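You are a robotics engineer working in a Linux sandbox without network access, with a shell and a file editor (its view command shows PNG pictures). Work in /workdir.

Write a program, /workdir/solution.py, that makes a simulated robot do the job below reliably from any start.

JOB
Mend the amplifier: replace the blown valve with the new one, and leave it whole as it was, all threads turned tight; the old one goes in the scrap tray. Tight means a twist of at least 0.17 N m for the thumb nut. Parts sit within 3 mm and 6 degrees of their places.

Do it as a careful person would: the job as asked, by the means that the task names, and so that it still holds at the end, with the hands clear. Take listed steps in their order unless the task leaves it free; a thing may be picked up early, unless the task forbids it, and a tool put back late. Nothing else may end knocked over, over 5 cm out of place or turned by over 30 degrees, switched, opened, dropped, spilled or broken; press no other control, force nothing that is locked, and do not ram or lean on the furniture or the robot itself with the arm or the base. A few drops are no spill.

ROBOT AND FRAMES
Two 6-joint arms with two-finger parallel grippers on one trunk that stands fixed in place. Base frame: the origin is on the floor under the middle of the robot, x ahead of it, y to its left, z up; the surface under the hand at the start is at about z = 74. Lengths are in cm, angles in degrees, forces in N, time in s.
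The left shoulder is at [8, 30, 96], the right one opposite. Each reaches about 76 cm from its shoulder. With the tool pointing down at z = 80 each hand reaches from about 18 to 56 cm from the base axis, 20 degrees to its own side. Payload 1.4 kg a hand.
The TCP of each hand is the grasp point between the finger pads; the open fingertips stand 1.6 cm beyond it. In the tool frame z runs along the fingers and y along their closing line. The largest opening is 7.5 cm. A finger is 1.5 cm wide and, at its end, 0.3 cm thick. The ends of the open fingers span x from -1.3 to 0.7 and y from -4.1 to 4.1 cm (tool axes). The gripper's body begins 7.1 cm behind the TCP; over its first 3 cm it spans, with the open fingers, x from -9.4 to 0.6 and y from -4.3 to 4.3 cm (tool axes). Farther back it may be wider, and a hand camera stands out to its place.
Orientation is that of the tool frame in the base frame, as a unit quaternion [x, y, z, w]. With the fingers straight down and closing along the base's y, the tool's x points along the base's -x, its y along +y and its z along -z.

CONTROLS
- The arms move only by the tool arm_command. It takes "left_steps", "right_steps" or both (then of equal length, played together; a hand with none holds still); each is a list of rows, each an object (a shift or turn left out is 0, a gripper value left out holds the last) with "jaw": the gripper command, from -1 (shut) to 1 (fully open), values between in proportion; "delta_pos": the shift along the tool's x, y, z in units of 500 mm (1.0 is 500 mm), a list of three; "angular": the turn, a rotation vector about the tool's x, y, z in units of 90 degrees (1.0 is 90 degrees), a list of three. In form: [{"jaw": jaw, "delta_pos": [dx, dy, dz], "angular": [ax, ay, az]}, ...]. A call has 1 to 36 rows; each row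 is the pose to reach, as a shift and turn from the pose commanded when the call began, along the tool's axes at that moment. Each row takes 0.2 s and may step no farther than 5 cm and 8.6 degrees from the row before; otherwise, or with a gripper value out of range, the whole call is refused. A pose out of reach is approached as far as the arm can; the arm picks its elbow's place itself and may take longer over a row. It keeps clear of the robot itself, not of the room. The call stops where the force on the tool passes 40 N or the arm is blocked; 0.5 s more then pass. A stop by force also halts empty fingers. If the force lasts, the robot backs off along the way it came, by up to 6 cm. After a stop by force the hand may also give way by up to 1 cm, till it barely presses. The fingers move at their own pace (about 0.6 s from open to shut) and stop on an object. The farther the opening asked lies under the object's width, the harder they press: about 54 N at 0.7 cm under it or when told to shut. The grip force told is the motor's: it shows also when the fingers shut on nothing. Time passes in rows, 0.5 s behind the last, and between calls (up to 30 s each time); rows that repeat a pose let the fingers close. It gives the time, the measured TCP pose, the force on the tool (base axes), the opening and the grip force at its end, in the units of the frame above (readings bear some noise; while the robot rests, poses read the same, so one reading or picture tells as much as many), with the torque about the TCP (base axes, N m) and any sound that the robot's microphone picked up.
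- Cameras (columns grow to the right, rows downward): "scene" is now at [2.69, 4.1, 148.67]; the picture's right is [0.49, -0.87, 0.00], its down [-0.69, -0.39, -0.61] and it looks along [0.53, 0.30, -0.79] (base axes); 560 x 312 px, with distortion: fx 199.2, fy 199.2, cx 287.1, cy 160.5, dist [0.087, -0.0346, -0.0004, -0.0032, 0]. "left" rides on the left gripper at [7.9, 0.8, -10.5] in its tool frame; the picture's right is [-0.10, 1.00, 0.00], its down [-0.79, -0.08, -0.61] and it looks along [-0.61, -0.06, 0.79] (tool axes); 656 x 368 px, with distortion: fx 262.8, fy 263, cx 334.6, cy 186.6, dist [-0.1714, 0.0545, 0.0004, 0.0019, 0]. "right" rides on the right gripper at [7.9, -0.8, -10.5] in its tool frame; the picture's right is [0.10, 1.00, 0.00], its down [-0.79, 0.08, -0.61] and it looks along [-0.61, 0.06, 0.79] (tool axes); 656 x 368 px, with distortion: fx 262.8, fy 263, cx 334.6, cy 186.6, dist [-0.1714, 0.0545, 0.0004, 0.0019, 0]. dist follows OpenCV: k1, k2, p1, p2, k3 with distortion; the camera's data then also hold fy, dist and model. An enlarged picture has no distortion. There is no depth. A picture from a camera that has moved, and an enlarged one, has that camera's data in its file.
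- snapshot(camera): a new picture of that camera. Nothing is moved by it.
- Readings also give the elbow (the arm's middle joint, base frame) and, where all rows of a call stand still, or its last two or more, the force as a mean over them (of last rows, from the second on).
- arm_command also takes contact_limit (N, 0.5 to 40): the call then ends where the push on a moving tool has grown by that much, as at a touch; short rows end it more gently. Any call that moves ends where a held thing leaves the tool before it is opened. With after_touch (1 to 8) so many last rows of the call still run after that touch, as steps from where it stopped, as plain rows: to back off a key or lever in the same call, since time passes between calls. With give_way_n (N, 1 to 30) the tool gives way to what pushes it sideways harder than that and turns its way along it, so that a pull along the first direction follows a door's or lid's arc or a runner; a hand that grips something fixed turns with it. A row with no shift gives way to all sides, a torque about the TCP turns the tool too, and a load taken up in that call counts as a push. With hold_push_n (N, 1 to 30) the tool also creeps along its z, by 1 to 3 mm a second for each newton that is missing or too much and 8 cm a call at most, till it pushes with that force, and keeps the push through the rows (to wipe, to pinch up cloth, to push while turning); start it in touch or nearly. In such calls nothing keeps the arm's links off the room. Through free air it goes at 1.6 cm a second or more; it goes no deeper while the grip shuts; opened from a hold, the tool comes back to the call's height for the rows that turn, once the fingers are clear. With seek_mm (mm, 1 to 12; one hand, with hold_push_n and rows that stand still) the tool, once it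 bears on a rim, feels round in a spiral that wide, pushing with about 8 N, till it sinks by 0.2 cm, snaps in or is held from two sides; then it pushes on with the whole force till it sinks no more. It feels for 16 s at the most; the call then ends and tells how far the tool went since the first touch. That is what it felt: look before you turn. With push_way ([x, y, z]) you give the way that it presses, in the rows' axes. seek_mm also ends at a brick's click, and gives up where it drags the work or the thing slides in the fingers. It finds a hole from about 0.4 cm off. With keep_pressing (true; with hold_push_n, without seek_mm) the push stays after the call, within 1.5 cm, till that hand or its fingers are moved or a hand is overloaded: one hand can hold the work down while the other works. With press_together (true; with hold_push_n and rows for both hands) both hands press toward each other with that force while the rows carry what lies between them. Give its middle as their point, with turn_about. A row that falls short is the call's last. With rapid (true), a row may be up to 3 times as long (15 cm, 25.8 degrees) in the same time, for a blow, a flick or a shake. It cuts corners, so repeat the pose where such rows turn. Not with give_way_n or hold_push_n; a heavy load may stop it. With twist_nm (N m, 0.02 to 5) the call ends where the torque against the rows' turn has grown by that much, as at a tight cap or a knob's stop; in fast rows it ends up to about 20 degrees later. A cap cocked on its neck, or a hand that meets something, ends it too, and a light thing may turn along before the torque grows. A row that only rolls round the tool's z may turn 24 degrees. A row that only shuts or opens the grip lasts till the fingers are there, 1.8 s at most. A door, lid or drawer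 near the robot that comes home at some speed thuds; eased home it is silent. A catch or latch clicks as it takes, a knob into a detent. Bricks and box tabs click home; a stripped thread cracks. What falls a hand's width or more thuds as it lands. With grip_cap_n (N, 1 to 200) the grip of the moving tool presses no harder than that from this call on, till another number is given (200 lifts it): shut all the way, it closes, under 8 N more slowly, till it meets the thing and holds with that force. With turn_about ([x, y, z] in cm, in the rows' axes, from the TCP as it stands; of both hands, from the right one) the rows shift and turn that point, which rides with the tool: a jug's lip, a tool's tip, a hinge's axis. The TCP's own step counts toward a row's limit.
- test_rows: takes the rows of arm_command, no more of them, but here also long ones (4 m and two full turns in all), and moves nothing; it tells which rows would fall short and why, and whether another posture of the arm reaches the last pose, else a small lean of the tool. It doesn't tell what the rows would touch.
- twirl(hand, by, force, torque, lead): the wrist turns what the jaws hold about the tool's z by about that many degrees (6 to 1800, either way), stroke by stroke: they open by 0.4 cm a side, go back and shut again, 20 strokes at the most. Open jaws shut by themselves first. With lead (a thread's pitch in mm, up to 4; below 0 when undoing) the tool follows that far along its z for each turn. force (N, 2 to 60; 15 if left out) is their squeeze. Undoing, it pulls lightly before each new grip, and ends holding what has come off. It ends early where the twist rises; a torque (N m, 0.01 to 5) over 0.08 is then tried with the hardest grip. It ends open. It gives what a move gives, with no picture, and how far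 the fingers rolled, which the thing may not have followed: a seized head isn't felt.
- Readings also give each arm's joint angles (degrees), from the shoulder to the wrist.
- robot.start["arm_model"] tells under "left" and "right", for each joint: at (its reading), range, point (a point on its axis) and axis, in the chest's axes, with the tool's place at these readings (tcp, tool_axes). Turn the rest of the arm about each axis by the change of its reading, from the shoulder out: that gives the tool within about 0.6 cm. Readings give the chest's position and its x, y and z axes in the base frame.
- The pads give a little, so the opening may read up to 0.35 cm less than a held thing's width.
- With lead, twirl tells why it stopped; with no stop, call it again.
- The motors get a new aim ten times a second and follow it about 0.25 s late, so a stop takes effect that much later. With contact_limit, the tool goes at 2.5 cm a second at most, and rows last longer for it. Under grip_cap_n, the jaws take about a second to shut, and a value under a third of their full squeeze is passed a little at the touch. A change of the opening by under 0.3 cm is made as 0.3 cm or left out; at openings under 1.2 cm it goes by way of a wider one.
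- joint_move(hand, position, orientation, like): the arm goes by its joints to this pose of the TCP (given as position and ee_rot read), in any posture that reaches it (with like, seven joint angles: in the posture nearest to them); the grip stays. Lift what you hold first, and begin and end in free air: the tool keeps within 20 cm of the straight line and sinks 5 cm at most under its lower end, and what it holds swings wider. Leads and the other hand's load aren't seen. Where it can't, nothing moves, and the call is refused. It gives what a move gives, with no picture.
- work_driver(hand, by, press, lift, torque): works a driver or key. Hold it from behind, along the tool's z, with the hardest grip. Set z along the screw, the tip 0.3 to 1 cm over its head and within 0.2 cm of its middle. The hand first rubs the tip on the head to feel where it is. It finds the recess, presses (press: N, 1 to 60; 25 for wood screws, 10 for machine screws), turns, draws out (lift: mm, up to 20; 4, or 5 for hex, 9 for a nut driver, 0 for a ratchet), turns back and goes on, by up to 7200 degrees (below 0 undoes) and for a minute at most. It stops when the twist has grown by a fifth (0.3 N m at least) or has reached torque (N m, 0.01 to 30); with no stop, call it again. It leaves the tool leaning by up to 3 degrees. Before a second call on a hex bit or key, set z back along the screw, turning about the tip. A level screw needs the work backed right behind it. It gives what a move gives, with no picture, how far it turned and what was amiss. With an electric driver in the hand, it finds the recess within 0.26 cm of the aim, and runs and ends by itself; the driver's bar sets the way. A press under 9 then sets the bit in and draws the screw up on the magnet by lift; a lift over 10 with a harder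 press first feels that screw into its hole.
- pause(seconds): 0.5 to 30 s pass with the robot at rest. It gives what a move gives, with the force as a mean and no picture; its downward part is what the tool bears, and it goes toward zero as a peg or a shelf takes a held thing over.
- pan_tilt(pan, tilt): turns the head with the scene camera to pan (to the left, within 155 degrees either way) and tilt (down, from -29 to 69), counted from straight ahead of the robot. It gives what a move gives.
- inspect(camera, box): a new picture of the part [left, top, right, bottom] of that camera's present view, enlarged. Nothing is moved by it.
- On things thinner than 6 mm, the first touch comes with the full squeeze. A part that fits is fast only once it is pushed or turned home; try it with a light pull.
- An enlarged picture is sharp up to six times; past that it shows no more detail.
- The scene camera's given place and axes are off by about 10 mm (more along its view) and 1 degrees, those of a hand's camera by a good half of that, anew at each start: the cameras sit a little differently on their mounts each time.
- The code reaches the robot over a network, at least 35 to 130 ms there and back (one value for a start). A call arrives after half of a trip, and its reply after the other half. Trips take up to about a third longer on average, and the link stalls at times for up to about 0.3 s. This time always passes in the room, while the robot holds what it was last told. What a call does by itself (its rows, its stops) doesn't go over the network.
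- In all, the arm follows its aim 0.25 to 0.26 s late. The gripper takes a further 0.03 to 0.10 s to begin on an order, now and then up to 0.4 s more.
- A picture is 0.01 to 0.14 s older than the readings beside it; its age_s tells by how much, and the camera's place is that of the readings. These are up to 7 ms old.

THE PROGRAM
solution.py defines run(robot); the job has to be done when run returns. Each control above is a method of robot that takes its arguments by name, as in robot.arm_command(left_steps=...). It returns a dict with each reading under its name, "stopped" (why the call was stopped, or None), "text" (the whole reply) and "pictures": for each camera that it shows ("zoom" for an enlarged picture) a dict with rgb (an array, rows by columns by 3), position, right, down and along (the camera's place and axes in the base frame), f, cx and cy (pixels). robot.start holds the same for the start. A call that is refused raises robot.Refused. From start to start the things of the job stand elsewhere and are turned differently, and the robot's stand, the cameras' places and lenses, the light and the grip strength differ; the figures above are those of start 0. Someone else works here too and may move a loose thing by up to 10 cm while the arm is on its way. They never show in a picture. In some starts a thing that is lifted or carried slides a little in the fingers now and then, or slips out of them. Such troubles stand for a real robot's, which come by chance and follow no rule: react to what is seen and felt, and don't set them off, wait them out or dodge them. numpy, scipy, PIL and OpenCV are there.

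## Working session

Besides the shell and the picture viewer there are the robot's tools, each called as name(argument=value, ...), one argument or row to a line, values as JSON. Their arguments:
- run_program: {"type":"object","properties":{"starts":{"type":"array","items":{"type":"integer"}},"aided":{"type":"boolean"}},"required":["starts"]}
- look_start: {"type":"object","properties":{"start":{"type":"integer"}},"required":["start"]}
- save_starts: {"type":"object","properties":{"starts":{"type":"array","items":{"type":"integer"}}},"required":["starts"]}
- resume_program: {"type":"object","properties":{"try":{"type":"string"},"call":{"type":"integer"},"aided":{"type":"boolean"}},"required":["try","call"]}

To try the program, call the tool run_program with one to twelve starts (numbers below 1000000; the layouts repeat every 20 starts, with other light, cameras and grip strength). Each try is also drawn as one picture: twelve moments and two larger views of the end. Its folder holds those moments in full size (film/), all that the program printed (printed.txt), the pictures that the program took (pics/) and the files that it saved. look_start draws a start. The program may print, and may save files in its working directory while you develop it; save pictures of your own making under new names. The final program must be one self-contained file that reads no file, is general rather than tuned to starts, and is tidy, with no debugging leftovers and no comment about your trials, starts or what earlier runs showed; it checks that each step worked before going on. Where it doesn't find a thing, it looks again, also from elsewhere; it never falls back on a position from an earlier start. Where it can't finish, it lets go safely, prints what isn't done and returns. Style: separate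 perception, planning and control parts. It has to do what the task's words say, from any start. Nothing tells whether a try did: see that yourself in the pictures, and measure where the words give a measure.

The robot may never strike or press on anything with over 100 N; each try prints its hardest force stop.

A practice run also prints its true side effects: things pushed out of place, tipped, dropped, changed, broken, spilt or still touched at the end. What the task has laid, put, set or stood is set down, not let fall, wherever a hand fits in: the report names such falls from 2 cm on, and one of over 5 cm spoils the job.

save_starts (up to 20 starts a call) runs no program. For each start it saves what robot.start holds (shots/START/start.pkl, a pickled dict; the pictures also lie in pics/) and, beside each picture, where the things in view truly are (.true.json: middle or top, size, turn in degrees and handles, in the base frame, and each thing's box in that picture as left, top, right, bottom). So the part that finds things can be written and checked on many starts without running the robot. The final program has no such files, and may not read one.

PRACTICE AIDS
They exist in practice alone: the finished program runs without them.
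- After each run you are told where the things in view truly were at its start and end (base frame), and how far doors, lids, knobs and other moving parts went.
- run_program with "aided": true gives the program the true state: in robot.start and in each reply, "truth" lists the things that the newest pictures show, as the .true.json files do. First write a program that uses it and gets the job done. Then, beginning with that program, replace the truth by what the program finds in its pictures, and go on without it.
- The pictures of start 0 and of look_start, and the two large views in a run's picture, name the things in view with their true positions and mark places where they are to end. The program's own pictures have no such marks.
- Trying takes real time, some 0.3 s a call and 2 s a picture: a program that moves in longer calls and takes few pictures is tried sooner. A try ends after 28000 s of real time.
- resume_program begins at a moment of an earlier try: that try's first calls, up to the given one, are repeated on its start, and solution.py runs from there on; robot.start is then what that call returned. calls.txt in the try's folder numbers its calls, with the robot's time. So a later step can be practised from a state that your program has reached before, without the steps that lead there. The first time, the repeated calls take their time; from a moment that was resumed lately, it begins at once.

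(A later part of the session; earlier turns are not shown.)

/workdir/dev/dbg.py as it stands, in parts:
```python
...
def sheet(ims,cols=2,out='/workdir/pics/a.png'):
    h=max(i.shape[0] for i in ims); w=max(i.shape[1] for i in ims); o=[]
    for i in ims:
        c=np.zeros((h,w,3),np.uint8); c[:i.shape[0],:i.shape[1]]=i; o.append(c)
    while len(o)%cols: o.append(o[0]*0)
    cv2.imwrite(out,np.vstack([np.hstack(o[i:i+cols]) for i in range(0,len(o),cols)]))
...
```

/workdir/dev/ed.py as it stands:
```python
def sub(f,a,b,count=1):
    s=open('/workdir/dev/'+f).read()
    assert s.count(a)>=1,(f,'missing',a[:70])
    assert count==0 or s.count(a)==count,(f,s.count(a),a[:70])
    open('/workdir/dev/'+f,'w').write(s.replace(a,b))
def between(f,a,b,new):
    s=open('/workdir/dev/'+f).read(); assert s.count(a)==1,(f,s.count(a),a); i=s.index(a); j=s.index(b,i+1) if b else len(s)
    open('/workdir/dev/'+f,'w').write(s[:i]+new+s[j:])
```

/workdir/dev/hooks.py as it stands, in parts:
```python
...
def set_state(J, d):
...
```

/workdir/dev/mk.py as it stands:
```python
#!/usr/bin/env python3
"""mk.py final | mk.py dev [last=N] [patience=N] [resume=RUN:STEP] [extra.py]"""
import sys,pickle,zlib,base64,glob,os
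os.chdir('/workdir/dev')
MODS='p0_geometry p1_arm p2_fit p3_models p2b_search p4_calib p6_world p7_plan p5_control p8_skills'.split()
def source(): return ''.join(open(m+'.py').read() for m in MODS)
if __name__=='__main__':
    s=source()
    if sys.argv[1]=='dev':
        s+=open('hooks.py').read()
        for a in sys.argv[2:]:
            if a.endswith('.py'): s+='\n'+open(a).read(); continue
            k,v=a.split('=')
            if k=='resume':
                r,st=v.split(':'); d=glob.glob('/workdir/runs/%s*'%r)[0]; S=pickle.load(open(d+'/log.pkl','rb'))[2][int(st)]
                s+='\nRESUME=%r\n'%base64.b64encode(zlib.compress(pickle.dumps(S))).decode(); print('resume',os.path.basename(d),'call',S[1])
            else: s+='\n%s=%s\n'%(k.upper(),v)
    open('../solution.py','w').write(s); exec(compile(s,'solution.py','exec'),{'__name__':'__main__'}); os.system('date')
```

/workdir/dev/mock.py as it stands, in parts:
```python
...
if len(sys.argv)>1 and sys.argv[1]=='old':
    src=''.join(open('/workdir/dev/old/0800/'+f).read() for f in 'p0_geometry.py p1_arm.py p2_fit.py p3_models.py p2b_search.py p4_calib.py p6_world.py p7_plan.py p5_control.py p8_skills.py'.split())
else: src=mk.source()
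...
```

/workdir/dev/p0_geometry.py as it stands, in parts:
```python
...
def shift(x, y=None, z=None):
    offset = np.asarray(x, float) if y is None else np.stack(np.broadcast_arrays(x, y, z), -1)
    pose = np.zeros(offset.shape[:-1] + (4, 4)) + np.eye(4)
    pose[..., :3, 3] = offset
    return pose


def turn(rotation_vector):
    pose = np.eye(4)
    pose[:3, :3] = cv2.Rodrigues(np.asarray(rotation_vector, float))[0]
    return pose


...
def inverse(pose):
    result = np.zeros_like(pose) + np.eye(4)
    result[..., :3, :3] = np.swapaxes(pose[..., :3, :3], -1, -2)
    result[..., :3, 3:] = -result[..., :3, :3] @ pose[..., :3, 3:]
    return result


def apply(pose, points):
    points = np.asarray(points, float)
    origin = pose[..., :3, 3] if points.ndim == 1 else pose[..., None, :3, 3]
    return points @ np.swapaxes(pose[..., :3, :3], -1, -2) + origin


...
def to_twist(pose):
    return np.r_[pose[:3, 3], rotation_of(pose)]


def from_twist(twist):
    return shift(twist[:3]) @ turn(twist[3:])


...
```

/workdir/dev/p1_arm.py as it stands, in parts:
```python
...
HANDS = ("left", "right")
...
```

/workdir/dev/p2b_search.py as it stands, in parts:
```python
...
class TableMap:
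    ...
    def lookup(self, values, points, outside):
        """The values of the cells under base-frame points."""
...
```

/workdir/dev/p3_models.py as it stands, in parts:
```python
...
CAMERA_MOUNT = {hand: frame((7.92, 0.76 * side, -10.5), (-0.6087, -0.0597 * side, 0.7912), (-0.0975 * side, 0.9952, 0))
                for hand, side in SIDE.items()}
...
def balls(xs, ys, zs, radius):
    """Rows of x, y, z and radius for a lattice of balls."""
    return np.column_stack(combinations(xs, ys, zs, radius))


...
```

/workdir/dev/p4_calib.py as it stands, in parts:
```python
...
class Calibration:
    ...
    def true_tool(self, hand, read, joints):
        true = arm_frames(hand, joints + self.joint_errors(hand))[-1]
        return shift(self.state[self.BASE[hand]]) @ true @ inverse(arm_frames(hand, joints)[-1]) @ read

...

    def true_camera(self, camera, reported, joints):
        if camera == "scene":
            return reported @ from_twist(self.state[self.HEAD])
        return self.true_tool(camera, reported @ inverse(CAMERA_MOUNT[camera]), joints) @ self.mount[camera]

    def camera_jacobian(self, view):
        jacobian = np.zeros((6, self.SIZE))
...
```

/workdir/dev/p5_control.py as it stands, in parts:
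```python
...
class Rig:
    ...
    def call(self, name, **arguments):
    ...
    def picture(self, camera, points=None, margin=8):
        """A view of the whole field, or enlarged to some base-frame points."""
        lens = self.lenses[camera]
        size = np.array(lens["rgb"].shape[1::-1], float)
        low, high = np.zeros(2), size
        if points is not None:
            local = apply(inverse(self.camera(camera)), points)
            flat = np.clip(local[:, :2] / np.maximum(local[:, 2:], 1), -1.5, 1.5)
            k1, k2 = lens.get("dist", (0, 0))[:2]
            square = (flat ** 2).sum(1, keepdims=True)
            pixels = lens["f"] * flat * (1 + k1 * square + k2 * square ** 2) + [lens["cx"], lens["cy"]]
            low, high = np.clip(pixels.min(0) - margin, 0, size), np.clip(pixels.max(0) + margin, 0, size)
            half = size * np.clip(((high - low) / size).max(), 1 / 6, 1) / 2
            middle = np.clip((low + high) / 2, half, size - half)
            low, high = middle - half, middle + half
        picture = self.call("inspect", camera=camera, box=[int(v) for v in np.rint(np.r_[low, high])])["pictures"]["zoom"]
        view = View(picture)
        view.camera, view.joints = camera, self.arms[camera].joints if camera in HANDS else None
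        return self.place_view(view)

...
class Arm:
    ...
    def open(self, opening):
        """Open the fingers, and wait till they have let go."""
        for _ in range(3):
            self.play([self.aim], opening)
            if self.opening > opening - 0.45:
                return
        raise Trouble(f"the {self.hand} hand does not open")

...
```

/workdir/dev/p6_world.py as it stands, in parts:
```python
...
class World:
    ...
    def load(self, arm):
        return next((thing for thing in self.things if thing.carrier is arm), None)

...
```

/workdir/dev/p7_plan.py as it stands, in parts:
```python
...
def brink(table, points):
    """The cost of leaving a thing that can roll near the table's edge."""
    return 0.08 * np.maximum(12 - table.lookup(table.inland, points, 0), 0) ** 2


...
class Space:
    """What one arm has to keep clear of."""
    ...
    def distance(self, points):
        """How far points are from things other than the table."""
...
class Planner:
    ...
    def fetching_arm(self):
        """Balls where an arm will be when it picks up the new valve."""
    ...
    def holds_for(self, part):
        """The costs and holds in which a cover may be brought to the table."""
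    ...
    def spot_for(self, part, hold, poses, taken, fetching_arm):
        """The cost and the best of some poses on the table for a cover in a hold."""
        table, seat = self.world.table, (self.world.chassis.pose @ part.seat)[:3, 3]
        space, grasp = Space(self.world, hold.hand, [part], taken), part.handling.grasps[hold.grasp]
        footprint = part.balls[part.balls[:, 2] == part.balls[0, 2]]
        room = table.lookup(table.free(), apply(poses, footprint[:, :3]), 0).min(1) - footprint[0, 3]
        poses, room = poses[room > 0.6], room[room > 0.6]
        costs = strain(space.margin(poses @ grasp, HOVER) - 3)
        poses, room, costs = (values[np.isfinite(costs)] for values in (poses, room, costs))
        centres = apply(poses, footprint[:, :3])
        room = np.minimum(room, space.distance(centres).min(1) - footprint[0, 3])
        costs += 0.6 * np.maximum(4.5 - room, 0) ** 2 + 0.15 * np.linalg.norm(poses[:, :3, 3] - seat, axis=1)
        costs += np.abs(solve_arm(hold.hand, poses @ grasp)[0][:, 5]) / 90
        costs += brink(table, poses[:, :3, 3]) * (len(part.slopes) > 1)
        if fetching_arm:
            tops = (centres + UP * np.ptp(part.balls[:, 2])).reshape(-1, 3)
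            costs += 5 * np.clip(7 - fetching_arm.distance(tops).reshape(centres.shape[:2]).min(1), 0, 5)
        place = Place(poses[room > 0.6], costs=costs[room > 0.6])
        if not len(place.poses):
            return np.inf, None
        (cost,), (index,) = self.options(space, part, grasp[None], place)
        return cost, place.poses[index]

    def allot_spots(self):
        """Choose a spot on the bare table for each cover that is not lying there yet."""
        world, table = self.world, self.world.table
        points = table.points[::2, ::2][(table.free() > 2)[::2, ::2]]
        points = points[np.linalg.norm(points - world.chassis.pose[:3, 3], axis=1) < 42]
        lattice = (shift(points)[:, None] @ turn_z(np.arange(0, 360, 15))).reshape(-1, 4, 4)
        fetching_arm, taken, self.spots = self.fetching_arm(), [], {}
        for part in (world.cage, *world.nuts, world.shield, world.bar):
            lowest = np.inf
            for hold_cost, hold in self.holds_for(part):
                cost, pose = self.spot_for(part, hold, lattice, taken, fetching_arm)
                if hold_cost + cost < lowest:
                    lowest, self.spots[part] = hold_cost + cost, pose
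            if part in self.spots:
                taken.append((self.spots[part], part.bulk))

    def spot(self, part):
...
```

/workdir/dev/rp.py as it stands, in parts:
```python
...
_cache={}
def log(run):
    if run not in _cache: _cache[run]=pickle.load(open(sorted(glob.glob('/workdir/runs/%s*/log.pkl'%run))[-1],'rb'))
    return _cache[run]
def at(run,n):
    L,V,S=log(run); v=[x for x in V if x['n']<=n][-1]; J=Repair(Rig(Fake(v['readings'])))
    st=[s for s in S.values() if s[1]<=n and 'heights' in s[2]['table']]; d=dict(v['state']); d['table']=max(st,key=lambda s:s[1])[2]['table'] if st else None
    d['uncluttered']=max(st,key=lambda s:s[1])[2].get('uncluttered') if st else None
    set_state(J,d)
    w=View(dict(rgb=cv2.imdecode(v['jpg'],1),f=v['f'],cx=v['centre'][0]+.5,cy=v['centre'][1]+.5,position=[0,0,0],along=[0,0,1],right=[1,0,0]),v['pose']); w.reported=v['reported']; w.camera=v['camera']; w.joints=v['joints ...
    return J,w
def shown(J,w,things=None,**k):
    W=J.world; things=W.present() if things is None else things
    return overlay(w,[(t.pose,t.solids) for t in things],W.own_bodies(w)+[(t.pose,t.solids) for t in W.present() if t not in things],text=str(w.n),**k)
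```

```bash
cd /workdir/dev; sed -n 70,80p p3_models.py; grep -n "def camera_pose" -A4 p*.py; sed -n 445,460p p7_plan.py; cat > t.py <<'E'
exec(open('/workdir/dev/rp.py').read())
import glob
def tw(T):
    t=to_twist(T); return np.r_[t[:3],np.degrees(t[3:])]
np.set_printoptions(precision=2,suppress=True,linewidth=200)
for d in sorted(glob.glob('/workdir/runs/04[01]*')):
    try: L,V,S=pickle.load(open(d+'/log.pkl','rb'))
    except Exception as e: continue
    for h in HANDS:
        vs=[v for v in V if v['camera']==h]
        v=vs[0]; r=v['readings']
        read=shift(np.array(r[h+'_position']))@turn(Rotation.from_quat(r[h+'_ee_rot']).as_rotvec())
        rep=inverse(read)@v['reported']; m=vs[-1]['mount'][h]
        print(d[-12:],h[0],'rep-const',tw(inverse(CAMERA_MOUNT[h])@rep),'meas-const',tw(inverse(CAMERA_MOUNT[h])@m))
E
OMP_NUM_THREADS=1 python3 t.py
```

```text
              for dx, dy in ((0, 0.5), (0.5, 0)) for sx in (-1, 1) for sy in (-1, 1)], "blue", creases=False)]
TRAY_BULK = [box((-6.1, 6.1), (-4.6, 4.6), (0, TRAY_FLOOR), "blue")] + [solid for side in (-1, 1) for solid in (
    box((-6.5, 6.5), (side * 4.6, side * 5), (0, 3), "blue"), box((side * 6.1, side * 6.5), (-4.6, 4.6), (0, 3), "blue"))]
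STAND = [box((-5.2, 5.2), (-2.5, 2.5), (0, 1.8), "wood", 1, 0.15)] + [disc(x, 0, 1.05, 1.8, "groove") for x in (-2.7, 2.7)]

CAMERA_MOUNT = {hand: frame((7.92, 0.76 * side, -10.5), (-0.6087, -0.0597 * side, 0.7912), (-0.0975 * side, 0.9952, 0))
                for hand, side in SIDE.items()}


def finger_solids(opening):
    """The gripper in its tool frame. Each section is (front x, back x, z, pad, thickness)."""
p2_fit.py:177:def camera_pose(picture):
p2_fit.py-178-    """The camera's pose as the robot reports it: x right, y down, z along."""
p2_fit.py-179-    return frame(picture["position"], picture["along"], picture["right"])
p2_fit.py-180-
p2_fit.py-181-
        if not np.isfinite(costs[best]):
            return None
        return Hold(HANDS[best // len(grasps)], best % len(grasps)), place.poses[int(poses[best])]

    def viewpoints(self, hand, target, distances, room, count):
        """Tool poses, as unlike each other as may be, whose camera looks down at a point."""
        heading, tilt, distance = combinations(np.arange(0, 360, 15), np.arange(-24, 46, 7), distances)
        attitudes = tool_pose((0, 0, 0), heading, tilt)
        cameras = attitudes @ CAMERA_MOUNT[hand]
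        tools = shift(target - cameras[:, :3, 3] - distance[:, None] * cameras[:, :3, 2]) @ attitudes
        costs = strain(self.calibration.margin(hand, tools) - 4) + 0.25 * distance + 6 * cameras[:, 2, 2]
        usable = np.isfinite(costs)
        usable[usable] = Space(self.world, hand).room(tools[usable], 7.5) > room
        tools, costs, chosen = tools[usable], costs[usable], []
        joints, novelty = solve_arm(hand, tools)[0], np.full(len(tools), 90.0)
        for _ in range(min(count, len(tools))):
040_start130 l rep-const [-0.07  0.04  0.06 -0.02 -0.02  0.08] meas-const [-0.48 -0.09 -0.32 -0.1   0.27 -0.29]
040_start130 r rep-const [-0.01  0.03 -0.01 -0.02 -0.07  0.09] meas-const [-0.52 -0.44  1.1  -0.49  0.16 -0.45]
040_start131 l rep-const [ 0.01 -0.06 -0.03 -0.15 -0.02  0.1 ] meas-const [ 0.29 -0.53 -0.76 -0.64 -0.27 -0.42]
040_start131 r rep-const [-0.08  0.03  0.05 -0.15 -0.02  0.1 ] meas-const [-0.12 -0.2  -0.16 -0.39 -0.02 -0.12]
040_start132 l rep-const [ 0.12  0.01 -0.01 -0.02 -0.07  0.03] meas-const [ 0.41  0.23 -1.11 -0.46  0.32 -0.06]
040_start132 r rep-const [-0.06 -0.01 -0.03 -0.01 -0.11  0.06] meas-const [ 0.8  -0.1   1.66 -0.78 -0.44 -0.03]
040_start133 l rep-const [ 0.11 -0.06 -0.04 -0.07 -0.   -0.04] meas-const [-0.21 -0.23  1.01  0.01  0.67  0.09]
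040_start133 r rep-const [-0.14  0.02  0.01 -0.12  0.01  0.14] meas-const [-0.14  0.32  1.3   0.1  -0.36 -1.  ]
040_start134 l rep-const [-0.01  0.1   0.05  0.02  0.1  -0.1 ] meas-const [-0.19  0.3  -0.12 -0.16 -0.17  0.22]
040_start134 r rep-const [-0.01 -0.02 -0.06 -0.05  0.16 -0.11] meas-const [-0.31  0.21  0.24 -0.51  0.21  0.23]
040_start135 l rep-const [-0.03 -0.04 -0.02 -0.03  0.03  0.03] meas-const [ 0.25 -0.73  0.3  -0.15  0.25 -0.26]
040_start135 r rep-const [ 0.03  0.05  0.07 -0.15  0.12 -0.02] meas-const [-0.45 -0.36 -0.19 -0.45 -0.26  0.53]
040_start136 l rep-const [ 0.03  0.04  0.   -0.03 -0.17  0.1 ] meas-const [ 0.27  0.14  0.18 -0.5  -0.24 -0.16]
040_start136 r rep-const [-0.03  0.03  0.07 -0.16  0.08 -0.07] meas-const [-0.11 -0.38  0.15 -0.71  0.86  0.27]
040_start137 l rep-const [ 0.1   0.01  0.02 -0.1   0.11  0.02] meas-const [-0.14  0.16 -0.1  -0.6  -0.1   0.33]
040_start137 r rep-const [-0.11  0.01 -0.04 -0.09  0.02  0.01] meas-const [-0.33  0.18 -0.07  0.06 -0.11 -0.4 ]
040_start138 l rep-const [ 0.1   0.03 -0.03 -0.03 -0.07  0.06] meas-const [-0.41 -0.07 -0.41 -0.31  0.09 -0.48]
040_start138 r rep-const [-0.06  0.03 -0.   -0.04 -0.12  0.04] meas-const [-0.57  0.05 -0.5  -0.38 -0.23  0.37]
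040_start139 l rep-const [ 0.07  0.1   0.02 -0.06  0.06 -0.09] meas-const [ 0.01 -0.24 -0.39 -0.1  -0.31  0.39]
040_start139 r rep-const [ 0.03 -0.02 -0.03 -0.09  0.05  0.02] meas-const [-0.23 -0.07  0.23 -0.74  0.13 -0.27]
040_start141 l rep-const [-0.08 -0.04 -0.01 -0.17 -0.03  0.12] meas-const [ 0.07 -0.31  0.52  0.21 -0.06 -0.35]
040_start141 r rep-const [-0.12  0.07  0.06  0.11 -0.09  0.1 ] meas-const [ 0.59 -0.43 -0.65 -0.59 -0.39 -0.5 ]
040_start149 l rep-const [ 0.03 -0.09 -0.07 -0.04 -0.03  0.14] meas-const [ 0.18  0.21  0.45 -0.32 -0.16  0.19]
040_start149 r rep-const [ 0.02  0.14  0.03  0.08  0.05 -0.08] meas-const [-0.02  0.17 -0.21  0.15 -0.31  0.9 ]
041_start140 l rep-const [ 0.06  0.08  0.01 -0.09  0.02 -0.01] meas-const [ 0.34 -0.32  1.44  0.01  0.27 -0.41]
041_start140 r rep-const [-0.03 -0.04 -0.05 -0.14 -0.03  0.08] meas-const [-0.12 -0.41  0.91 -1.24 -0.29  0.15]
041_start142 l rep-const [ 0.02 -0.03 -0.01 -0.05 -0.01 -0.09] meas-const [ 0.13 -0.27  1.06 -0.37  0.15  0.05]
041_start142 r rep-const [ 0.    0.04  0.04 -0.03  0.01  0.01] meas-const [ 0.07 -0.21  0.33 -0.72  0.52 -0.33]
041_start143 l rep-const [-0.05 -0.05  1.15 -0.14 -0.05  0.01] meas-const [ 0.11 -0.19 -1.14 -0.64  0.3   0.09]
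041_start143 r rep-const [ 0.05  0.07  0.04 -0.12  0.1  -0.11] meas-const [ 0.32  0.19 -0.99 -0.69  0.25  0.12]
041_start144 l rep-const [ 0.11  0.01  0.03 -0.13  0.01  0.13] meas-const [ 0.01  0.51  1.23 -0.42 -0.24 -0.41]
041_start144 r rep-const [-0.14 -0.01  0.01 -0.21 -0.08  0.18] meas-const [ 0.14 -0.65 -0.16 -0.8  -0.37  0.17]
041_start145 l rep-const [-0.09 -0.05 -0.04  0.07 -0.09  0.13] meas-const [ 0.13  0.09  0.5   0.28  0.08 -0.45]
041_start145 r rep-const [ 0.07  0.06  0.04 -0.04 -0.07 -0.08] meas-const [ 0.21 -0.14  0.96 -0.89  0.31 -0.44]
041_start146 l rep-const [-0.01 -0.02 -0.1  -0.08 -0.1  -0.11] meas-const [-0.   -0.02  0.13 -0.14 -0.11 -0.28]
041_start146 r rep-const [-0.01  0.05  0.02 -0.05  0.01 -0.06] meas-const [ 0.32  0.2   0.26 -0.61  0.46 -0.04]
041_start147 l rep-const [ 0.06 -0.03 -0.03 -0.01  0.1  -0.06] meas-const [ 0.2  -0.11  0.62  0.03 -0.69  0.  ]
041_start147 r rep-const [-0.02  0.05  0.04 -0.09 -0.   -0.02] meas-const [ 0.41 -0.43  0.74 -0.58  0.75  0.57]
041_start148 l rep-const [ 0.07 -0.09 -0.04 -0.17  0.11  0.07] meas-const [ 0.43 -0.32 -0.67 -0.31 -0.21 -0.26]
041_start148 r rep-const [-0.03  0.04  0.06 -0.16 -0.03 -0.08] meas-const [ 0.24  0.19 -0.24 -0.33  0.08 -0.15]
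041_start156 l rep-const [-0.03 -0.1  -0.07  0.02  0.11  0.09] meas-const [ 0.45 -0.18  0.8  -1.06  0.17 -0.21]
041_start156 r rep-const [ 0.01  0.04  0.06 -0.05  0.03  0.14] meas-const [ 0.18  0.08 -0.4  -0.9  -0.16  0.05]
041_start161 l rep-const [-0.11  0.03  0.   -0.07  0.13 -0.04] meas-const [-0.08  0.17  1.36 -0.96 -0.19  0.37]
041_start161 r rep-const [ 0.07 -0.4  -0.02 -0.13  0.1  -0.03] meas-const [-0.23  0.55 -0.3  -0.46 -0.66  0.04]
041_start164 l rep-const [ 0.08 -0.05 -0.02 -0.17  0.12  0.03] meas-const [ 0.18 -0.32 -0.87 -0.8   0.12  0.08]
041_start164 r rep-const [-0.09  0.05 -0.04 -0.03  0.09 -0.06] meas-const [ 0.5   0.13  0.46  0.04  0.21 -0.59]
041_start169 l rep-const [-0.03 -0.03  0.   -0.12 -0.11  0.  ] meas-const [ 0.32  0.18  0.36 -0.98 -0.1  -0.23]
041_start169 r rep-const [ 0.01 -0.02 -0.01 -0.08 -0.14  0.05] meas-const [-0.35  0.3  -0.29 -0.98 -0.46 -0.54]
```

```bash
cd /workdir/dev; mkdir -p old/1330; cp p*.py hooks.py rp.py old/1330/; cat > t.py <<'E'
from ed import *
sub('p4_calib.py','''    def true_camera(self, camera, reported, joints):
        if camera == "scene":
            return reported @ from_twist(self.state[self.HEAD])
        return self.true_tool(camera, reported @ inverse(CAMERA_MOUNT[camera]), joints) @ self.mount[camera]
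''','''    def true_camera(self, camera, reported, joints):
        """A camera's pose, from what the robot reports: the head camera's pose, or the tool's."""
        if camera == "scene":
            return reported @ from_twist(self.state[self.HEAD])
        return self.true_tool(camera, reported, joints) @ self.mount[camera]
''')
sub('p5_control.py','''        lens = self.lenses[camera]
        size =''','''        if camera in HANDS:
            self.call("pause", seconds=0.5)
        lens = self.lenses[camera]
        size =''')
sub('p5_control.py','''        view.camera, view.joints = camera, self.arms[camera].joints if camera in HANDS else None
''','''        view.camera, view.joints = camera, None
        if camera in HANDS:
            view.reported, view.joints = self.arms[camera].read, self.arms[camera].joints
''')
sub('rp.py',"w.reported=v['reported'];","w.reported=v['reported'] if v['camera']=='scene' else J.arms[v['camera']].read;")
E
python3 t.py; sed -n 330,445p p7_plan.py; grep -n "class TableMap" -A95 p2b_search.py
```

```text
        off = np.abs(angle_between(poses[..., :3, 2], UP)[..., None] - self.thing.slopes)
        costs = np.where(off < 16, (off / 6) ** 2 + self.thing.slopes / 2, np.inf).min(-1)
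        return poses, np.where(sunk(poses @ grasps[:, None], hand_balls(self.handling.opening)) < 0, costs, np.inf)

    def pinches(self, hand, skew):
        """The best few rescues by a hand whose fingers are turned by `skew` against the thing."""
        grasps, space, opening = self.handling.rescues, self.spaces[hand], self.handling.opening + 0.04 * abs(skew)
        square = self.thing.pose @ grasps
        points = square[..., :3, :3] @ PINCH + square[..., :3, 3]
        tools = shift(points) @ turn_z(skew) @ shift(-points) @ square
        rises, slants = np.maximum(sunk(tools, hand_balls(opening)) + 0.05, 0), np.abs(tools[..., 2, 1])
        shallow = np.arange(len(grasps)) >= len(grasps) / 2
        costs = (self.endings(grasps[:, 0])[1].min(1) + 2 * shallow)[:, None] + (skew / 7) ** 2
        costs = costs + 12 * slants ** 2 + 15 * rises
        usable = np.isfinite(costs) & (slants < 0.6) & (rises < 0.55)
        square, tools = (raised(poses[usable], rises[usable]) for poses in (square, tools))
        costs = costs[usable] + strain(space.margin(tools, self.lift))
        best = np.argsort(costs)[:min(600, np.isfinite(costs).sum())]
        if not len(best):
            return []
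        costs = costs[best] + crowding(space.room_to_work(tools[best], opening, self.lift))
        return [Rescue(costs[i], hand, inverse(self.thing.pose) @ square[best[i]], tools[best[i]], opening)
                for i in np.argsort(costs)[:5] if np.isfinite(costs[i])]

    def rescues(self):
        found = [one for hand in HANDS for skew in (0, -12, 12, -24, 24) for one in self.pinches(hand, skew)]
        return sorted(found, key=lambda one: one.cost)

    def room_on_table(self, hand, points):
        table = self.world.table
        return np.minimum(table.lookup(table.free(), points, 0), self.spaces[hand].distance(points))

    def place(self, hand, grasp):
        """Poses on bare table, with room around them and within easy reach of a hand."""
        table, thing = self.world.table, self.thing
        points = table.points[::3, ::3].reshape(-1, 3)
        room, away = self.room_on_table(hand, points + 2 * UP), (points - arm_base(hand))[:, :2]
        costs = (0.3 * np.maximum(6 + min(bounding_ball(thing.solids)[1], 6) - room, 0) ** 2 + brink(table, points)
                 + ((np.linalg.norm(away, axis=1) - 43) / 7) ** 2 + 0.15 * np.linalg.norm(points - thing.middle(), axis=1))
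        best = np.argsort(np.where(room > 1.5, costs, np.inf))[:min(60, (room > 1.5).sum()):3]
        (poses,), (ending_costs,) = self.endings(grasp[None])
        spot, heading, tilt = combinations(best, np.arange(0, 360, 15), np.flatnonzero(np.isfinite(ending_costs)))
        spot, tilt = spot.astype(int), tilt.astype(int)
        poses = shift(points[spot] - TABLE * UP) @ turn_z(heading) @ poses[tilt]
        room = self.room_on_table(hand, apply(poses, thing.balls[:, :3])).min(1, initial=99) - thing.balls[0, 3]
        # What is still to be stood up is best left with its top toward the arm.
        facing = (poses[:, :2, 2] * unit(away[spot])).sum(1) * (len(thing.slopes) > 1)
        costs = costs[spot] + ending_costs[tilt] + 6 * facing + crowding(room)
        return Place(poses[np.isfinite(costs)], costs=costs[np.isfinite(costs)])


# =============================================================================
# Planning: the moves of the job
# =============================================================================

class Planner:
    def __init__(self, world):
        self.world, self.calibration = world, world.calibration
        self.spots = {}
        for nut in world.nuts:
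            nut.handling = NUT_HANDLING
        world.cage.handling, world.bar.handling, world.shield.handling = CAGE_HANDLINGS[0], BAR_HANDLING, SHIELD_HANDLING
        world.old_valve.handling = world.new_valve.handling = VALVE_HANDLING

    @cached_property
    def hand_overs(self):
        return HandOvers(self.calibration, VALVE_HANDLING)

    @cached_property
    def passing(self):
        """Cheapest costs and predecessors between all holds of a valve, the left hand's first."""
        table = self.hand_overs.table()
        none = np.full(table.shape, np.inf)
        return dijkstra(np.block([[none, table], [table.T, none]]), return_predecessors=True)

    @staticmethod
    def rest_pose(hand):
        return shift(arm_base(hand)) @ turn_z(55 * SIDE[hand]) @ tool_pose((30, 0, 6), 0, 20)

    def space_and_load(self, arm):
        """What an arm has to keep clear of right now, and balls for what it carries."""
        space = Space(self.world, arm.hand, extra=[self.world.arm_body(self.world.arms[other_hand(arm.hand)])])
        thing = self.world.load(arm)
        if thing is None:
            return space, np.zeros((0, 4))
        return space, np.column_stack([apply(thing.offset, thing.balls[:, :3]), thing.balls[:, 3]])

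    def route(self, arm, goal, opening, wanted):
        if self.calibration.margin(arm.hand, goal) < 0.5:
            return None
        space, load = self.space_and_load(arm)
        routes = (space.route(arm.pose, goal, opening, load, wanted / part) for part in (1, 2, 6))
        return next(filter(None, routes), None)

    def way_out(self, arm):
        """The nearest pose with some room, straight above or behind the hand."""
        space, load = self.space_and_load(arm)
        rises = np.arange(0, 15.0, 2)
        tools = np.concatenate([raised(arm.pose, rises), arm.pose @ shift(0, 0, -rises[:5])])
        room = space.room(tools, arm.opening, load)
        worth = np.minimum(room, 2.5) - 0.04 * np.r_[rises, 2 * rises[:5]]
        return tools[np.argmax(np.where(self.calibration.margin(arm.hand, tools) > 0.5, worth, -np.inf))]

    def opening(self, hand, thing, tool):
        """How far to open a hand for a grasp: wider than needed where there is room."""
        space, needed = Space(self.world, hand, [thing]), thing.handling.opening
        tools = np.array([backed_off(tool, back) for back in (0, 1.5, 3)])
        return next((needed + more for more in (1.0, 0.5) if space.room(tools, needed + more).min() > 0.8), needed)

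    def pressing(self, part):
        """The hold, and the part's pose for it, that suit a firm push best."""
        place, grasps = self.whereabouts(part), part.handling.grasps
        place.lift = HOVER + 1
        costs, poses = np.hstack([self.options(Space(self.world, hand, [part]), part, grasps, place) for hand in HANDS])
        best = costs.argmin()
        if not np.isfinite(costs[best]):
90:class TableMap:
91-    """Where the table is bare, and how high unknown things on it can be."""
92-
93-    CELL, HIGHEST = 0.5, 30
94-
95-    def __init__(self):
96-        self.points = table_grid((50, 0), 80, self.CELL)[70:270]
97-        self.bare = np.zeros(self.points.shape[:2], bool)
98-        self.beyond = np.zeros(self.bare.shape, bool)
99-        self.explained = np.zeros(self.bare.shape, bool)
100-        self.inland = np.zeros(self.bare.shape)
101-        self.tops = np.zeros(self.bare.shape)
102-        self.bound = np.full(self.bare.shape, float(self.HIGHEST))
103-        self.distances = np.full((*self.bare.shape, self.HIGHEST + 6), 99.0)
104-
105-    def lookup(self, values, points, outside):
106-        """The values of the cells under base-frame points."""
107-        index = np.rint((points[..., :2] - self.points[0, 0, :2]) / self.CELL).astype(int)
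108-        inside = ((index >= 0) & (index < self.bare.shape)).all(-1)
109-        index = np.where(inside[..., None], index, 0)
110-        if values.ndim == 3:
111-            layer = np.clip(np.rint(points[..., 2] - TABLE), 0, values.shape[2] - 1).astype(int)
112-            return np.where(inside, values[index[..., 0], index[..., 1], layer], outside)
113-        return np.where(inside, values[index[..., 0], index[..., 1]], outside)
114-
115-    def colour_in(self, view):
116-        """The colour that a view shows the table in."""
117-        if view.table_colour is None:
118-            points = self.points[self.bare] if self.bare.any() else table_grid((50, 0), 26, 1)
119-            pixels, depth = view.project(points.reshape(-1, 3)[:30000])
120-            view.table_colour = commonest_grey(view.colours(pixels[None], 1.5)[0][view.contains(pixels) & (depth > 2)])
121-        return view.table_colour
122-
123-    def update(self, view, table_colour, things, hands):
124-        """Take in a view that shows the (pose, solids) pairs of known things and of the hands."""
125-        pixels, depth = view.project(self.points)
126-        seen = view.contains(pixels, 2) & (depth > 2) & (np.linalg.norm(self.points - view.pose[:3, 3], axis=-1) < 130)
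127-        known, own = np.zeros_like(seen), np.zeros_like(seen)
128-        known[seen] = view.cast(pixels[seen], things)[0] < np.inf
129-        own[seen] = view.cast(pixels[seen], hands)[0] < np.inf
130-        blur = round(max(0.7, 0.45 * self.CELL * view.f / np.median(depth[seen])), 1)
131-        shade, tint = shade_and_tint(view.colours(pixels, blur), table_colour)
132-        traits = np.dstack([shade, 3 * tint])
133-        rough = np.linalg.norm(ndimage.morphological_gradient(traits, (3, 3, 1)), axis=-1)
134-        plain = seen & ~known & ~own & (rough < 0.085) & (np.linalg.norm(tint, axis=-1) < 0.07)
135-        patches, count = ndimage.label(ndimage.binary_opening(plain, np.ones((3, 3))))
136-        halo, bare = ndimage.binary_dilation(known, iterations=8), np.zeros_like(seen)
137-        for patch in (patches == label for label in np.unique(patches[halo | self.bare]) if label):
138-            if patch.sum() > 60 and np.linalg.norm(np.median(tint[patch], axis=0)) < 0.03:
139-                bare |= patch
140-        bare = ndimage.binary_dilation(bare, np.ones((3, 3)))
141-        explained = bare | ndimage.binary_dilation(known, iterations=5) | ndimage.binary_dilation(own, iterations=6)
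142-        standing = ndimage.binary_opening(seen & ~explained, np.ones((3, 3)))
143-        self.bare |= bare
144-        self.explained |= explained
145-        eye = view.pose[:3, 3]
146-        for height in np.arange(0, min(self.HIGHEST, 0.7 * (eye[2] - TABLE))):
147-            behind = eye + (self.points + height * UP - eye) * (eye[2] - TABLE) / (eye[2] - TABLE - height)
148-            self.bound[self.lookup(bare, behind, False) & (self.bound > height)] = height
149-            standing &= ~self.lookup(explained, behind, False)
150-            self.tops[standing & (self.tops <= height)] = height + 1
151-        extent = np.zeros(self.bare.shape, np.uint8)
152-        if self.bare.any():
153-            cv2.fillConvexPoly(extent, cv2.convexHull(np.argwhere(self.bare)[:, ::-1].astype(np.int32)), 1)
154-        self.beyond = seen & (extent == 0) & self.bare.any()
155-        self.inland = ndimage.distance_transform_edt(extent, self.CELL)
156-        self.heights = np.minimum(self.bound, self.tops) * (self.inland > 2)
157-        empty = self.heights[..., None] <= np.arange(self.distances.shape[2])
158-        if not empty.all():
159-            self.distances = ndimage.distance_transform_edt(empty, (self.CELL, self.CELL, 1))
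160-
161-    def free(self):
162-        """For each cell, how far the table is bare around it."""
163-        return ndimage.distance_transform_edt(self.bare, self.CELL)
164-
165-    def distance(self, points):
166-        """How far base-frame points are from unknown things."""
167-        return self.lookup(self.distances, points, 99.0)
```

```bash
cd /workdir/dev; grep -n "TROUBLE" -B22 -A22 /workdir/runs/041_start169/trace.txt | cut -c1-170
```

```text
426- 433  631.5       learn left fit 0.72/145 surprise 1.6
427- 433  631.5     observe_amplifier(view433) -> True  
428- 437  637.9     lower (-0.60,0.80) -> [0.08 0.13 0.05] F [ 0.9 -0.8  1.6] [([44.0, 9.2, 85.7], 0)]
429- 438  642.8     wiggle (-0.60,0.30) -> [0.06 0.37 0.04] F [-2.3  1.9 -0.5] [([44.0, 9.2, 85.7], 0)]
430- 439  643.8     ->  guard cage at [43.94  9.6  85.65] err [-0.06  0.4  -0.05] tilt 0.0/0 
431- 442  646.6   release(left, guard cage, amplifier) ->  guard cage at [43.94  9.6  85.65] err [-0.06  0.4  -0.05] tilt 0.0/0 
432- 442  646.6   check_seated(left, guard cage)
433- 443  646.6       learn left fit 0.80/273 surprise 2.3
434- 443  646.6     observe_amplifier(view443) -> True  
435- 444  646.6     fit_seated(view444, guard cage) -> fit 0.79/361  
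436- 444  646.6 == step 11
437- 444  646.6 fit_nut(thumb nut)
438- 444  646.6   bring(thumb nut, ., l1)
439- 444  646.6     transfer(thumb nut, .) -> l1 cost 3.3  
440- 444  646.6     grasp(thumb nut, l1, @[45. 29. 74.])
441- 445  652.5       travel(left, @[45.  29.3 80.4], 3.75) -> None  
442- 446  652.5         fit_resting(view446, thumb nut, @[45. 29. 74.], 0.60, 4) -> fit 0.90/211  
443- 446  652.5       sight(thumb nut, left) ->  thumb nut at [44.59 28.71 74.44] err [-0.71  0.51 -0.16] tilt 0.6/0 
444- 448  653.7         fit_resting(view448, thumb nut, @[44.6 28.7 73.8], 0.60, 4) -> fit 0.92/227  
445- 448  653.7       sight(thumb nut, left) ->  thumb nut at [44.65 28.46 74.43] err [-0.65  0.26 -0.17] tilt 0.7/0 
446- 451  655.3         fit_resting(view451, thumb nut, @[44.6 28.5 73.8], 0.60, 4) -> fit 0.93/246  
447- 451  655.3       seems_moved(left, thumb nut) -> False thumb nut at [44.65 28.46 74.43] err [-0.65  0.26 -0.17] tilt 0.7/0 
448: 452  656.9       !! TROUBLE something keeps the fingers from the thumb nut
449- 452  656.9 recover(thumb nut)
450- 452  656.9   back_off()
451- 455  667.6     travel(left, @[ 23.2  54.6 102. ]) -> None  
452- 456  668.3   survey((amplifier), ())
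453- 460  669.4       learn scene fit 0.95/614 surprise 1.2
454- 460  669.4     observe_amplifier(view460) -> True  
455- 463  670.9 fit_nut(thumb nut)
456- 463  670.9   bring(thumb nut, ., l1)
457- 463  670.9     transfer(thumb nut, .) -> l1 cost 3.3  
458- 463  670.9     grasp(thumb nut, l1, @[44.6 28.5 74. ])
459- 464  675.5       travel(left, @[44.3 28.5 80.4], 3.75) -> None  
460- 465  675.5         fit_resting(view465, thumb nut, @[44.6 28.5 74. ], 0.60, 4) -> fit 0.93/217  
461- 465  675.5       sight(thumb nut, left) ->  thumb nut at [44.89 28.7  74.47] err [-0.41  0.5  -0.13] tilt 0.7/0 
462- 468  677.4         fit_resting(view468, thumb nut, @[44.9 28.7 73.8], 0.60, 4) -> fit 0.93/245  
463- 468  677.4       seems_moved(left, thumb nut) -> False thumb nut at [44.89 28.7  74.47] err [-0.41  0.5  -0.13] tilt 0.7/0 
464- 470  680.3       close 30 width 2.33 grip 26.4
465- 470  680.3       -> True thumb nut at [44.89 28.7  74.47] err [-0.41  0.5  -0.23] tilt 0.7/0 
466- 470  680.3     lift(left, thumb nut)
467- 472  682.8       raise_clear thumb nut 4.5 lags [0.33 0.34]
468- 472  682.8       ->  thumb nut at [44.56 28.81 78.63] err [-0.44  0.61 -0.07] tilt 1.4/1 
469- 472  682.8     transfer(thumb nut, .) -> l1 cost 6.9  
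470- 472  682.8   strokes(thumb nut, l1) -> (l1,335,460)  
```

```bash
cd /workdir/dev; cat > t.py <<'E'
exec(open('/workdir/dev/rp.py').read())
L,V,S=log('041_start169')
for i in range(444,456):
    n,k,r=L[i]
    if 'left_position' in r: print(i+1,n,r['left_position'],r['left_contact_force'],r['left_width'],r['left_joint angles'],len(k.get('left_steps',[])),[np.round(np.array(k['left_steps'][-1]['delta_pos'])*50,2)] if 'left_steps' in k else '',[t['centre'] for t in r.get('truth',[]) if t['name']=='thumb nut'])
for i in range(464,472):
    n,k,r=L[i]
    if 'left_position' in r: print(i+1,n,r['left_position'],r['left_contact_force'],r['left_width'],r['left_joint angles'],len(k.get('left_steps',[])),[np.round(np.array(k['left_steps'][-1]['delta_pos'])*50,2)] if 'left_steps' in k else '',[t['centre'] for t in r.get('truth',[]) if t['name']=='thumb nut'])
J,w=at('041_start169',451); a=shown(J,w)
J,w=at('041_start169',468); b=shown(J,w)
sheet([a,b],2)
E
OMP_NUM_THREADS=1 python3 t.py
```

```text
445 arm_command [45.76, 28.79, 80.89] [-6.1, -0.9, -0.3] 3.77 [2.1, 33.3, 0.0, 100.6, 40.7, 76.3, -78.6] 20 [array([ 5.39, 19.37, 17.16])] [[30.4, 15.0, 74.6], [45.3, 28.2, 74.6]]
447 arm_command [45.45, 28.44, 79.76] [1.5, 0.7, 1.5] 3.77 [2.5, 34.0, 0.0, 102.4, 38.0, 76.0, -77.8] 2 [array([-0.05, -0.59,  1.3 ])] [[30.4, 15.0, 74.6], [45.3, 28.2, 74.6]]
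449 arm_command [45.48, 28.14, 78.56] [-8.0, -0.2, 2.1] 3.77 [2.9, 35.7, 0.0, 102.7, 36.2, 76.1, -77.6] 1 [array([ 0.01, -0.04,  1.04])] [[30.4, 15.0, 74.6], [45.3, 28.2, 74.6]]
450 arm_command [45.45, 28.05, 78.47] [-2.1, 0.1, 1.9] 3.77 [2.9, 35.8, 0.0, 102.8, 36.1, 75.7, -77.6] 1 [array([ 0.  , -0.14,  0.21])] [[30.4, 15.0, 74.6], [45.3, 28.2, 74.6]]
452 arm_command [45.46, 27.96, 77.4] [-2.4, 1.7, 8.4] 3.74 [2.7, 37.1, 0.0, 103.5, 34.0, 74.9, -77.9] 4 [array([ 0.64, -0.11,  2.41])] [[30.4, 15.0, 74.6], [45.3, 28.2, 74.6]]
453 pause [45.46, 27.95, 77.4] [-3.0, 1.7, 9.4] 3.74 [2.7, 37.1, 0.0, 103.5, 34.0, 74.8, -77.9] 0  [[30.4, 15.0, 74.6], [45.3, 28.2, 74.6]]
454 arm_command [45.16, 27.88, 90.9] [-0.7, -0.2, -2.3] 3.77 [2.7, 25.4, 0.0, 88.3, 61.7, 74.7, -77.8] 16 [array([ -4.13,   0.59, -14.99])] [[30.4, 15.0, 74.6], [45.3, 28.2, 74.6]]
455 arm_command [23.65, 54.77, 102.16] [1.0, 1.7, 0.7] 3.77 [-54.7, -2.8, 0.0, 98.0, 63.2, 89.6, -0.8] 24 [array([ 25.61, -16.85, -19.52])] [[30.4, 15.0, 74.6], [45.3, 28.2, 74.6]]
456 arm_command [23.67, 54.77, 102.16] [0.6, -0.7, -0.3] 3.77 [-54.6, -2.8, 0.0, 98.0, 63.2, 89.6, -0.8] 0  [[30.4, 15.0, 74.6], [45.3, 28.2, 74.6]]
466 arm_command [45.28, 28.04, 78.77] [-0.5, -0.1, 2.9] 3.77 [3.0, 32.9, 0.0, 107.7, 22.5, 89.7, -2.6] 2 [array([0.42, 0.24, 2.17])] [[30.4, 15.0, 74.6], [45.3, 28.2, 74.6]]
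467 arm_command [45.18, 27.93, 78.39] [0.4, 0.4, 3.7] 3.77 [3.4, 33.5, 0.0, 107.8, 22.1, 90.0, -2.6] 1 [array([ 0.15, -0.05,  0.29])] [[30.4, 15.0, 74.6], [45.3, 28.2, 74.6]]
469 arm_command [45.2, 28.04, 75.95] [2.0, -0.5, 1.4] 3.77 [3.2, 36.9, 0.0, 109.0, 17.5, 90.0, -2.8] 4 [array([ 0.72, -0.03,  2.39])] [[30.4, 15.0, 74.6], [45.3, 28.2, 74.6]]
470 arm_command [45.26, 27.99, 75.88] [-2.0, -0.4, 0.2] 2.33 [3.2, 36.9, 0.0, 109.0, 17.3, 90.0, -3.0] 1 [array([0., 0., 0.])] [[30.4, 15.0, 74.6], [45.3, 28.2, 74.7]]
471 arm_command [44.98, 27.94, 78.04] [-1.3, 0.4, -1.9] 2.33 [3.4, 33.9, 0.0, 108.0, 22.1, 90.1, -2.9] 5 [array([-0.89,  0.07, -2.65])] [[30.4, 15.0, 74.6], [45.0, 28.2, 76.8]]
472 arm_command [44.93, 28.12, 80.03] [2.2, 0.0, -3.2] 2.33 [3.1, 31.3, 0.0, 106.8, 25.8, 90.0, -3.0] 2 [array([-0.57,  0.03, -1.92])] [[30.4, 15.0, 74.6], [45.0, 28.2, 78.7]]
```

```bash
cd /workdir/dev; cat > t.py <<'E'
from ed import *
sub('p7_plan.py','''        costs += brink(table, poses[:, :3, 3]) * (len(part.slopes) > 1)
''','''        costs += brink(table, poses[:, :3, 3]) if len(part.slopes) > 1 else BR * brink(table, centres).max(1)
''')
E
python3 t.py; cat > t.py <<'E'
exec(open('/workdir/dev/rp.py').read())
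import glob
np.set_printoptions(precision=1,suppress=True,linewidth=200)
for d in sorted(glob.glob('/workdir/runs/04[01]*'))[:20]:
    run=os.path.basename(d); L,V,S=log(run); out=''
    for BR in (0,0.7,1.5):
        J,w=at(run,S[1][1]); set_state(J,S[1][2]); P,W=J.planner,J.world; P.allot_spots(); T=W.table; out+=' |'
        for part in (W.cage,W.bar,W.shield):
            if part not in P.spots: out+=' none'; continue
            fp=part.balls[part.balls[:,2]==part.balls[0,2]]; c=apply(P.spots[part],fp[:,:3])
            sp=Space(W,'left',[part],[(P.spots[o],o.bulk) for o in P.spots if o is not part])
            out+=' %4.1f/%3.1f'%(T.lookup(T.inland,c,0).min()-fp[0,3],min(9.9,sp.distance(c).min()-fp[0,3]))
    print(run[-3:],out,flush=True); _cache.clear()
E
time OMP_NUM_THREADS=1 python3 t.py
```

```text
130  |  1.5/1.3  1.5/1.6 10.6/1.4 |  1.5/1.3  1.5/1.6 10.6/1.4 |  1.5/1.7 10.5/2.9 10.6/1.4
131  |  4.5/4.8  4.5/4.6 11.6/4.4 |  9.5/4.5  3.5/4.7  9.6/4.6 |  9.5/4.6 22.5/1.0  9.6/4.6
132  |  1.5/2.8  1.5/2.9  2.6/2.7 |  2.5/2.4  2.5/2.0  2.6/2.7 |  2.5/2.4  2.5/2.0  2.6/2.7
133  |  2.5/1.1  1.5/1.5  4.6/0.9 |  2.5/1.1  2.5/2.4  4.6/0.9 |  2.5/1.1  2.5/2.4  4.6/0.9
134  |  3.5/3.1  4.5/6.2  2.6/3.1 |  6.5/2.1 11.5/6.3  1.6/2.0 |  6.5/2.1 11.5/6.3  1.6/2.0
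135  |  1.5/1.4  1.5/1.3 20.6/7.7 |  1.5/4.4 12.5/5.0 20.6/5.7 |  1.5/4.4 12.5/5.0 20.6/5.7
136  |  1.5/2.1  1.5/1.9  2.6/1.8 |  1.5/2.1  1.5/1.9  2.6/1.8 |  2.5/2.9  6.5/2.5  2.6/1.8
137  |  3.5/4.8  3.5/3.5  7.6/3.2 |  5.5/2.7  3.5/2.6  5.6/2.5 |  5.5/2.1  4.5/2.0  5.6/1.8
138  |  3.5/2.4  2.5/0.8  7.6/2.1 |  3.5/2.4  2.5/0.8  7.6/2.1 |  8.5/3.9  3.5/3.8  6.6/3.4
139  |  1.5/3.7  1.5/1.3  3.6/2.7 |  1.5/3.7  1.5/1.3  3.6/2.7 |  3.5/2.8  9.5/1.4  2.6/2.8
141  |  2.5/3.4  0.5/3.1  2.6/2.1 |  3.5/1.4  1.5/1.6  2.6/2.1 |  3.5/1.4  1.5/1.6  2.6/2.1
149  |  4.5/4.0  3.5/3.7  8.6/3.4 |  8.5/3.2  9.5/5.1 19.6/3.2 |  9.5/3.2  9.5/5.1 19.6/3.2
140  |  5.5/2.0  2.5/3.0 13.6/1.9 |  6.5/2.7  3.5/3.0  3.6/3.4 |  6.5/2.7  3.5/3.0  3.6/3.4
142  |  3.5/3.8  4.5/4.8  6.6/3.8 |  3.5/3.8  4.5/4.8  6.6/3.8 |  4.5/4.0  5.5/2.8  4.6/3.1
143  |  4.5/3.9  2.5/2.4  4.6/3.7 |  5.5/2.9  2.5/2.4  3.6/2.9 |  6.5/3.3 11.5/5.4  3.6/3.1
144  |  3.5/4.7  1.5/1.9 20.6/4.1 |  3.5/4.7  1.5/1.9 20.6/4.1 |  3.5/4.7  1.5/1.9 20.6/4.1
145  |  3.5/3.8  1.5/2.6  9.6/4.0 |  4.5/4.6  6.5/4.8  6.6/3.7 |  8.5/3.2  6.5/2.8  6.6/3.7
146  |  1.5/2.3  1.5/1.6  2.6/1.3 |  1.5/2.3  1.5/1.6  2.6/1.3 |  2.5/3.3 none  2.6/3.8
147  |  4.5/3.1  2.5/3.1  4.6/3.1 |  5.5/2.2  2.5/3.1 13.6/1.8 |  6.5/4.9  3.5/2.2  6.6/1.4
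148  |  0.5/2.5  1.5/2.5  1.6/2.7 |  0.5/2.5  1.5/2.5  1.6/2.7 |  1.5/0.9  1.5/2.5  1.6/2.7
real	5m2.961s
user	4m45.855s
sys	0m13.762s
```

```bash
cd /workdir/dev; cat > t2.py <<'E'
from ed import *
sub('p7_plan.py','BR * brink(table, centres).max(1)','0.7 * brink(table, centres).max(1)')
sub('p7_plan.py','''        fetching_arm, taken, self.spots = self.fetching_arm(), [], {}
        for part in (world.cage, *world.nuts, world.shield, world.bar):
            lowest = np.inf
            for hold_cost, hold in self.holds_for(part):
                cost, pose = self.spot_for(part, hold, lattice, taken, fetching_arm)
                if hold_cost + cost < lowest:
                    lowest, self.spots[part] = hold_cost + cost, pose
            if part in self.spots:
                taken.append((self.spots[part], part.bulk))
''','''        fetching_arm, self.spots = self.fetching_arm(), {}
        holds = {part: self.holds_for(part) for part in world.covers}
        for order in ((world.cage, *world.nuts, world.shield, world.bar),
                      (world.cage, world.bar, world.shield, *world.nuts),
                      (world.bar, world.cage, world.shield, *world.nuts)):
            spots = {}
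            for part in order:
                taken, lowest = [(pose, other.bulk) for other, pose in spots.items()], np.inf
                for hold_cost, hold in holds[part]:
                    cost, pose = self.spot_for(part, hold, lattice, taken, fetching_arm)
                    if hold_cost + cost < lowest:
                        lowest, spots[part] = hold_cost + cost, pose
            self.spots = max(self.spots, spots, key=len)
            if all(part in spots for part in order if holds[part]):
                return
''')
sub('p7_plan.py','"""The cost of leaving a thing that can roll near the table\'s edge."""','"""The cost of leaving a thing near the table\'s edge."""')
E
python3 t2.py; ./mk.py dev patience=8
```

```text
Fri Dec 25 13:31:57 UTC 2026
```

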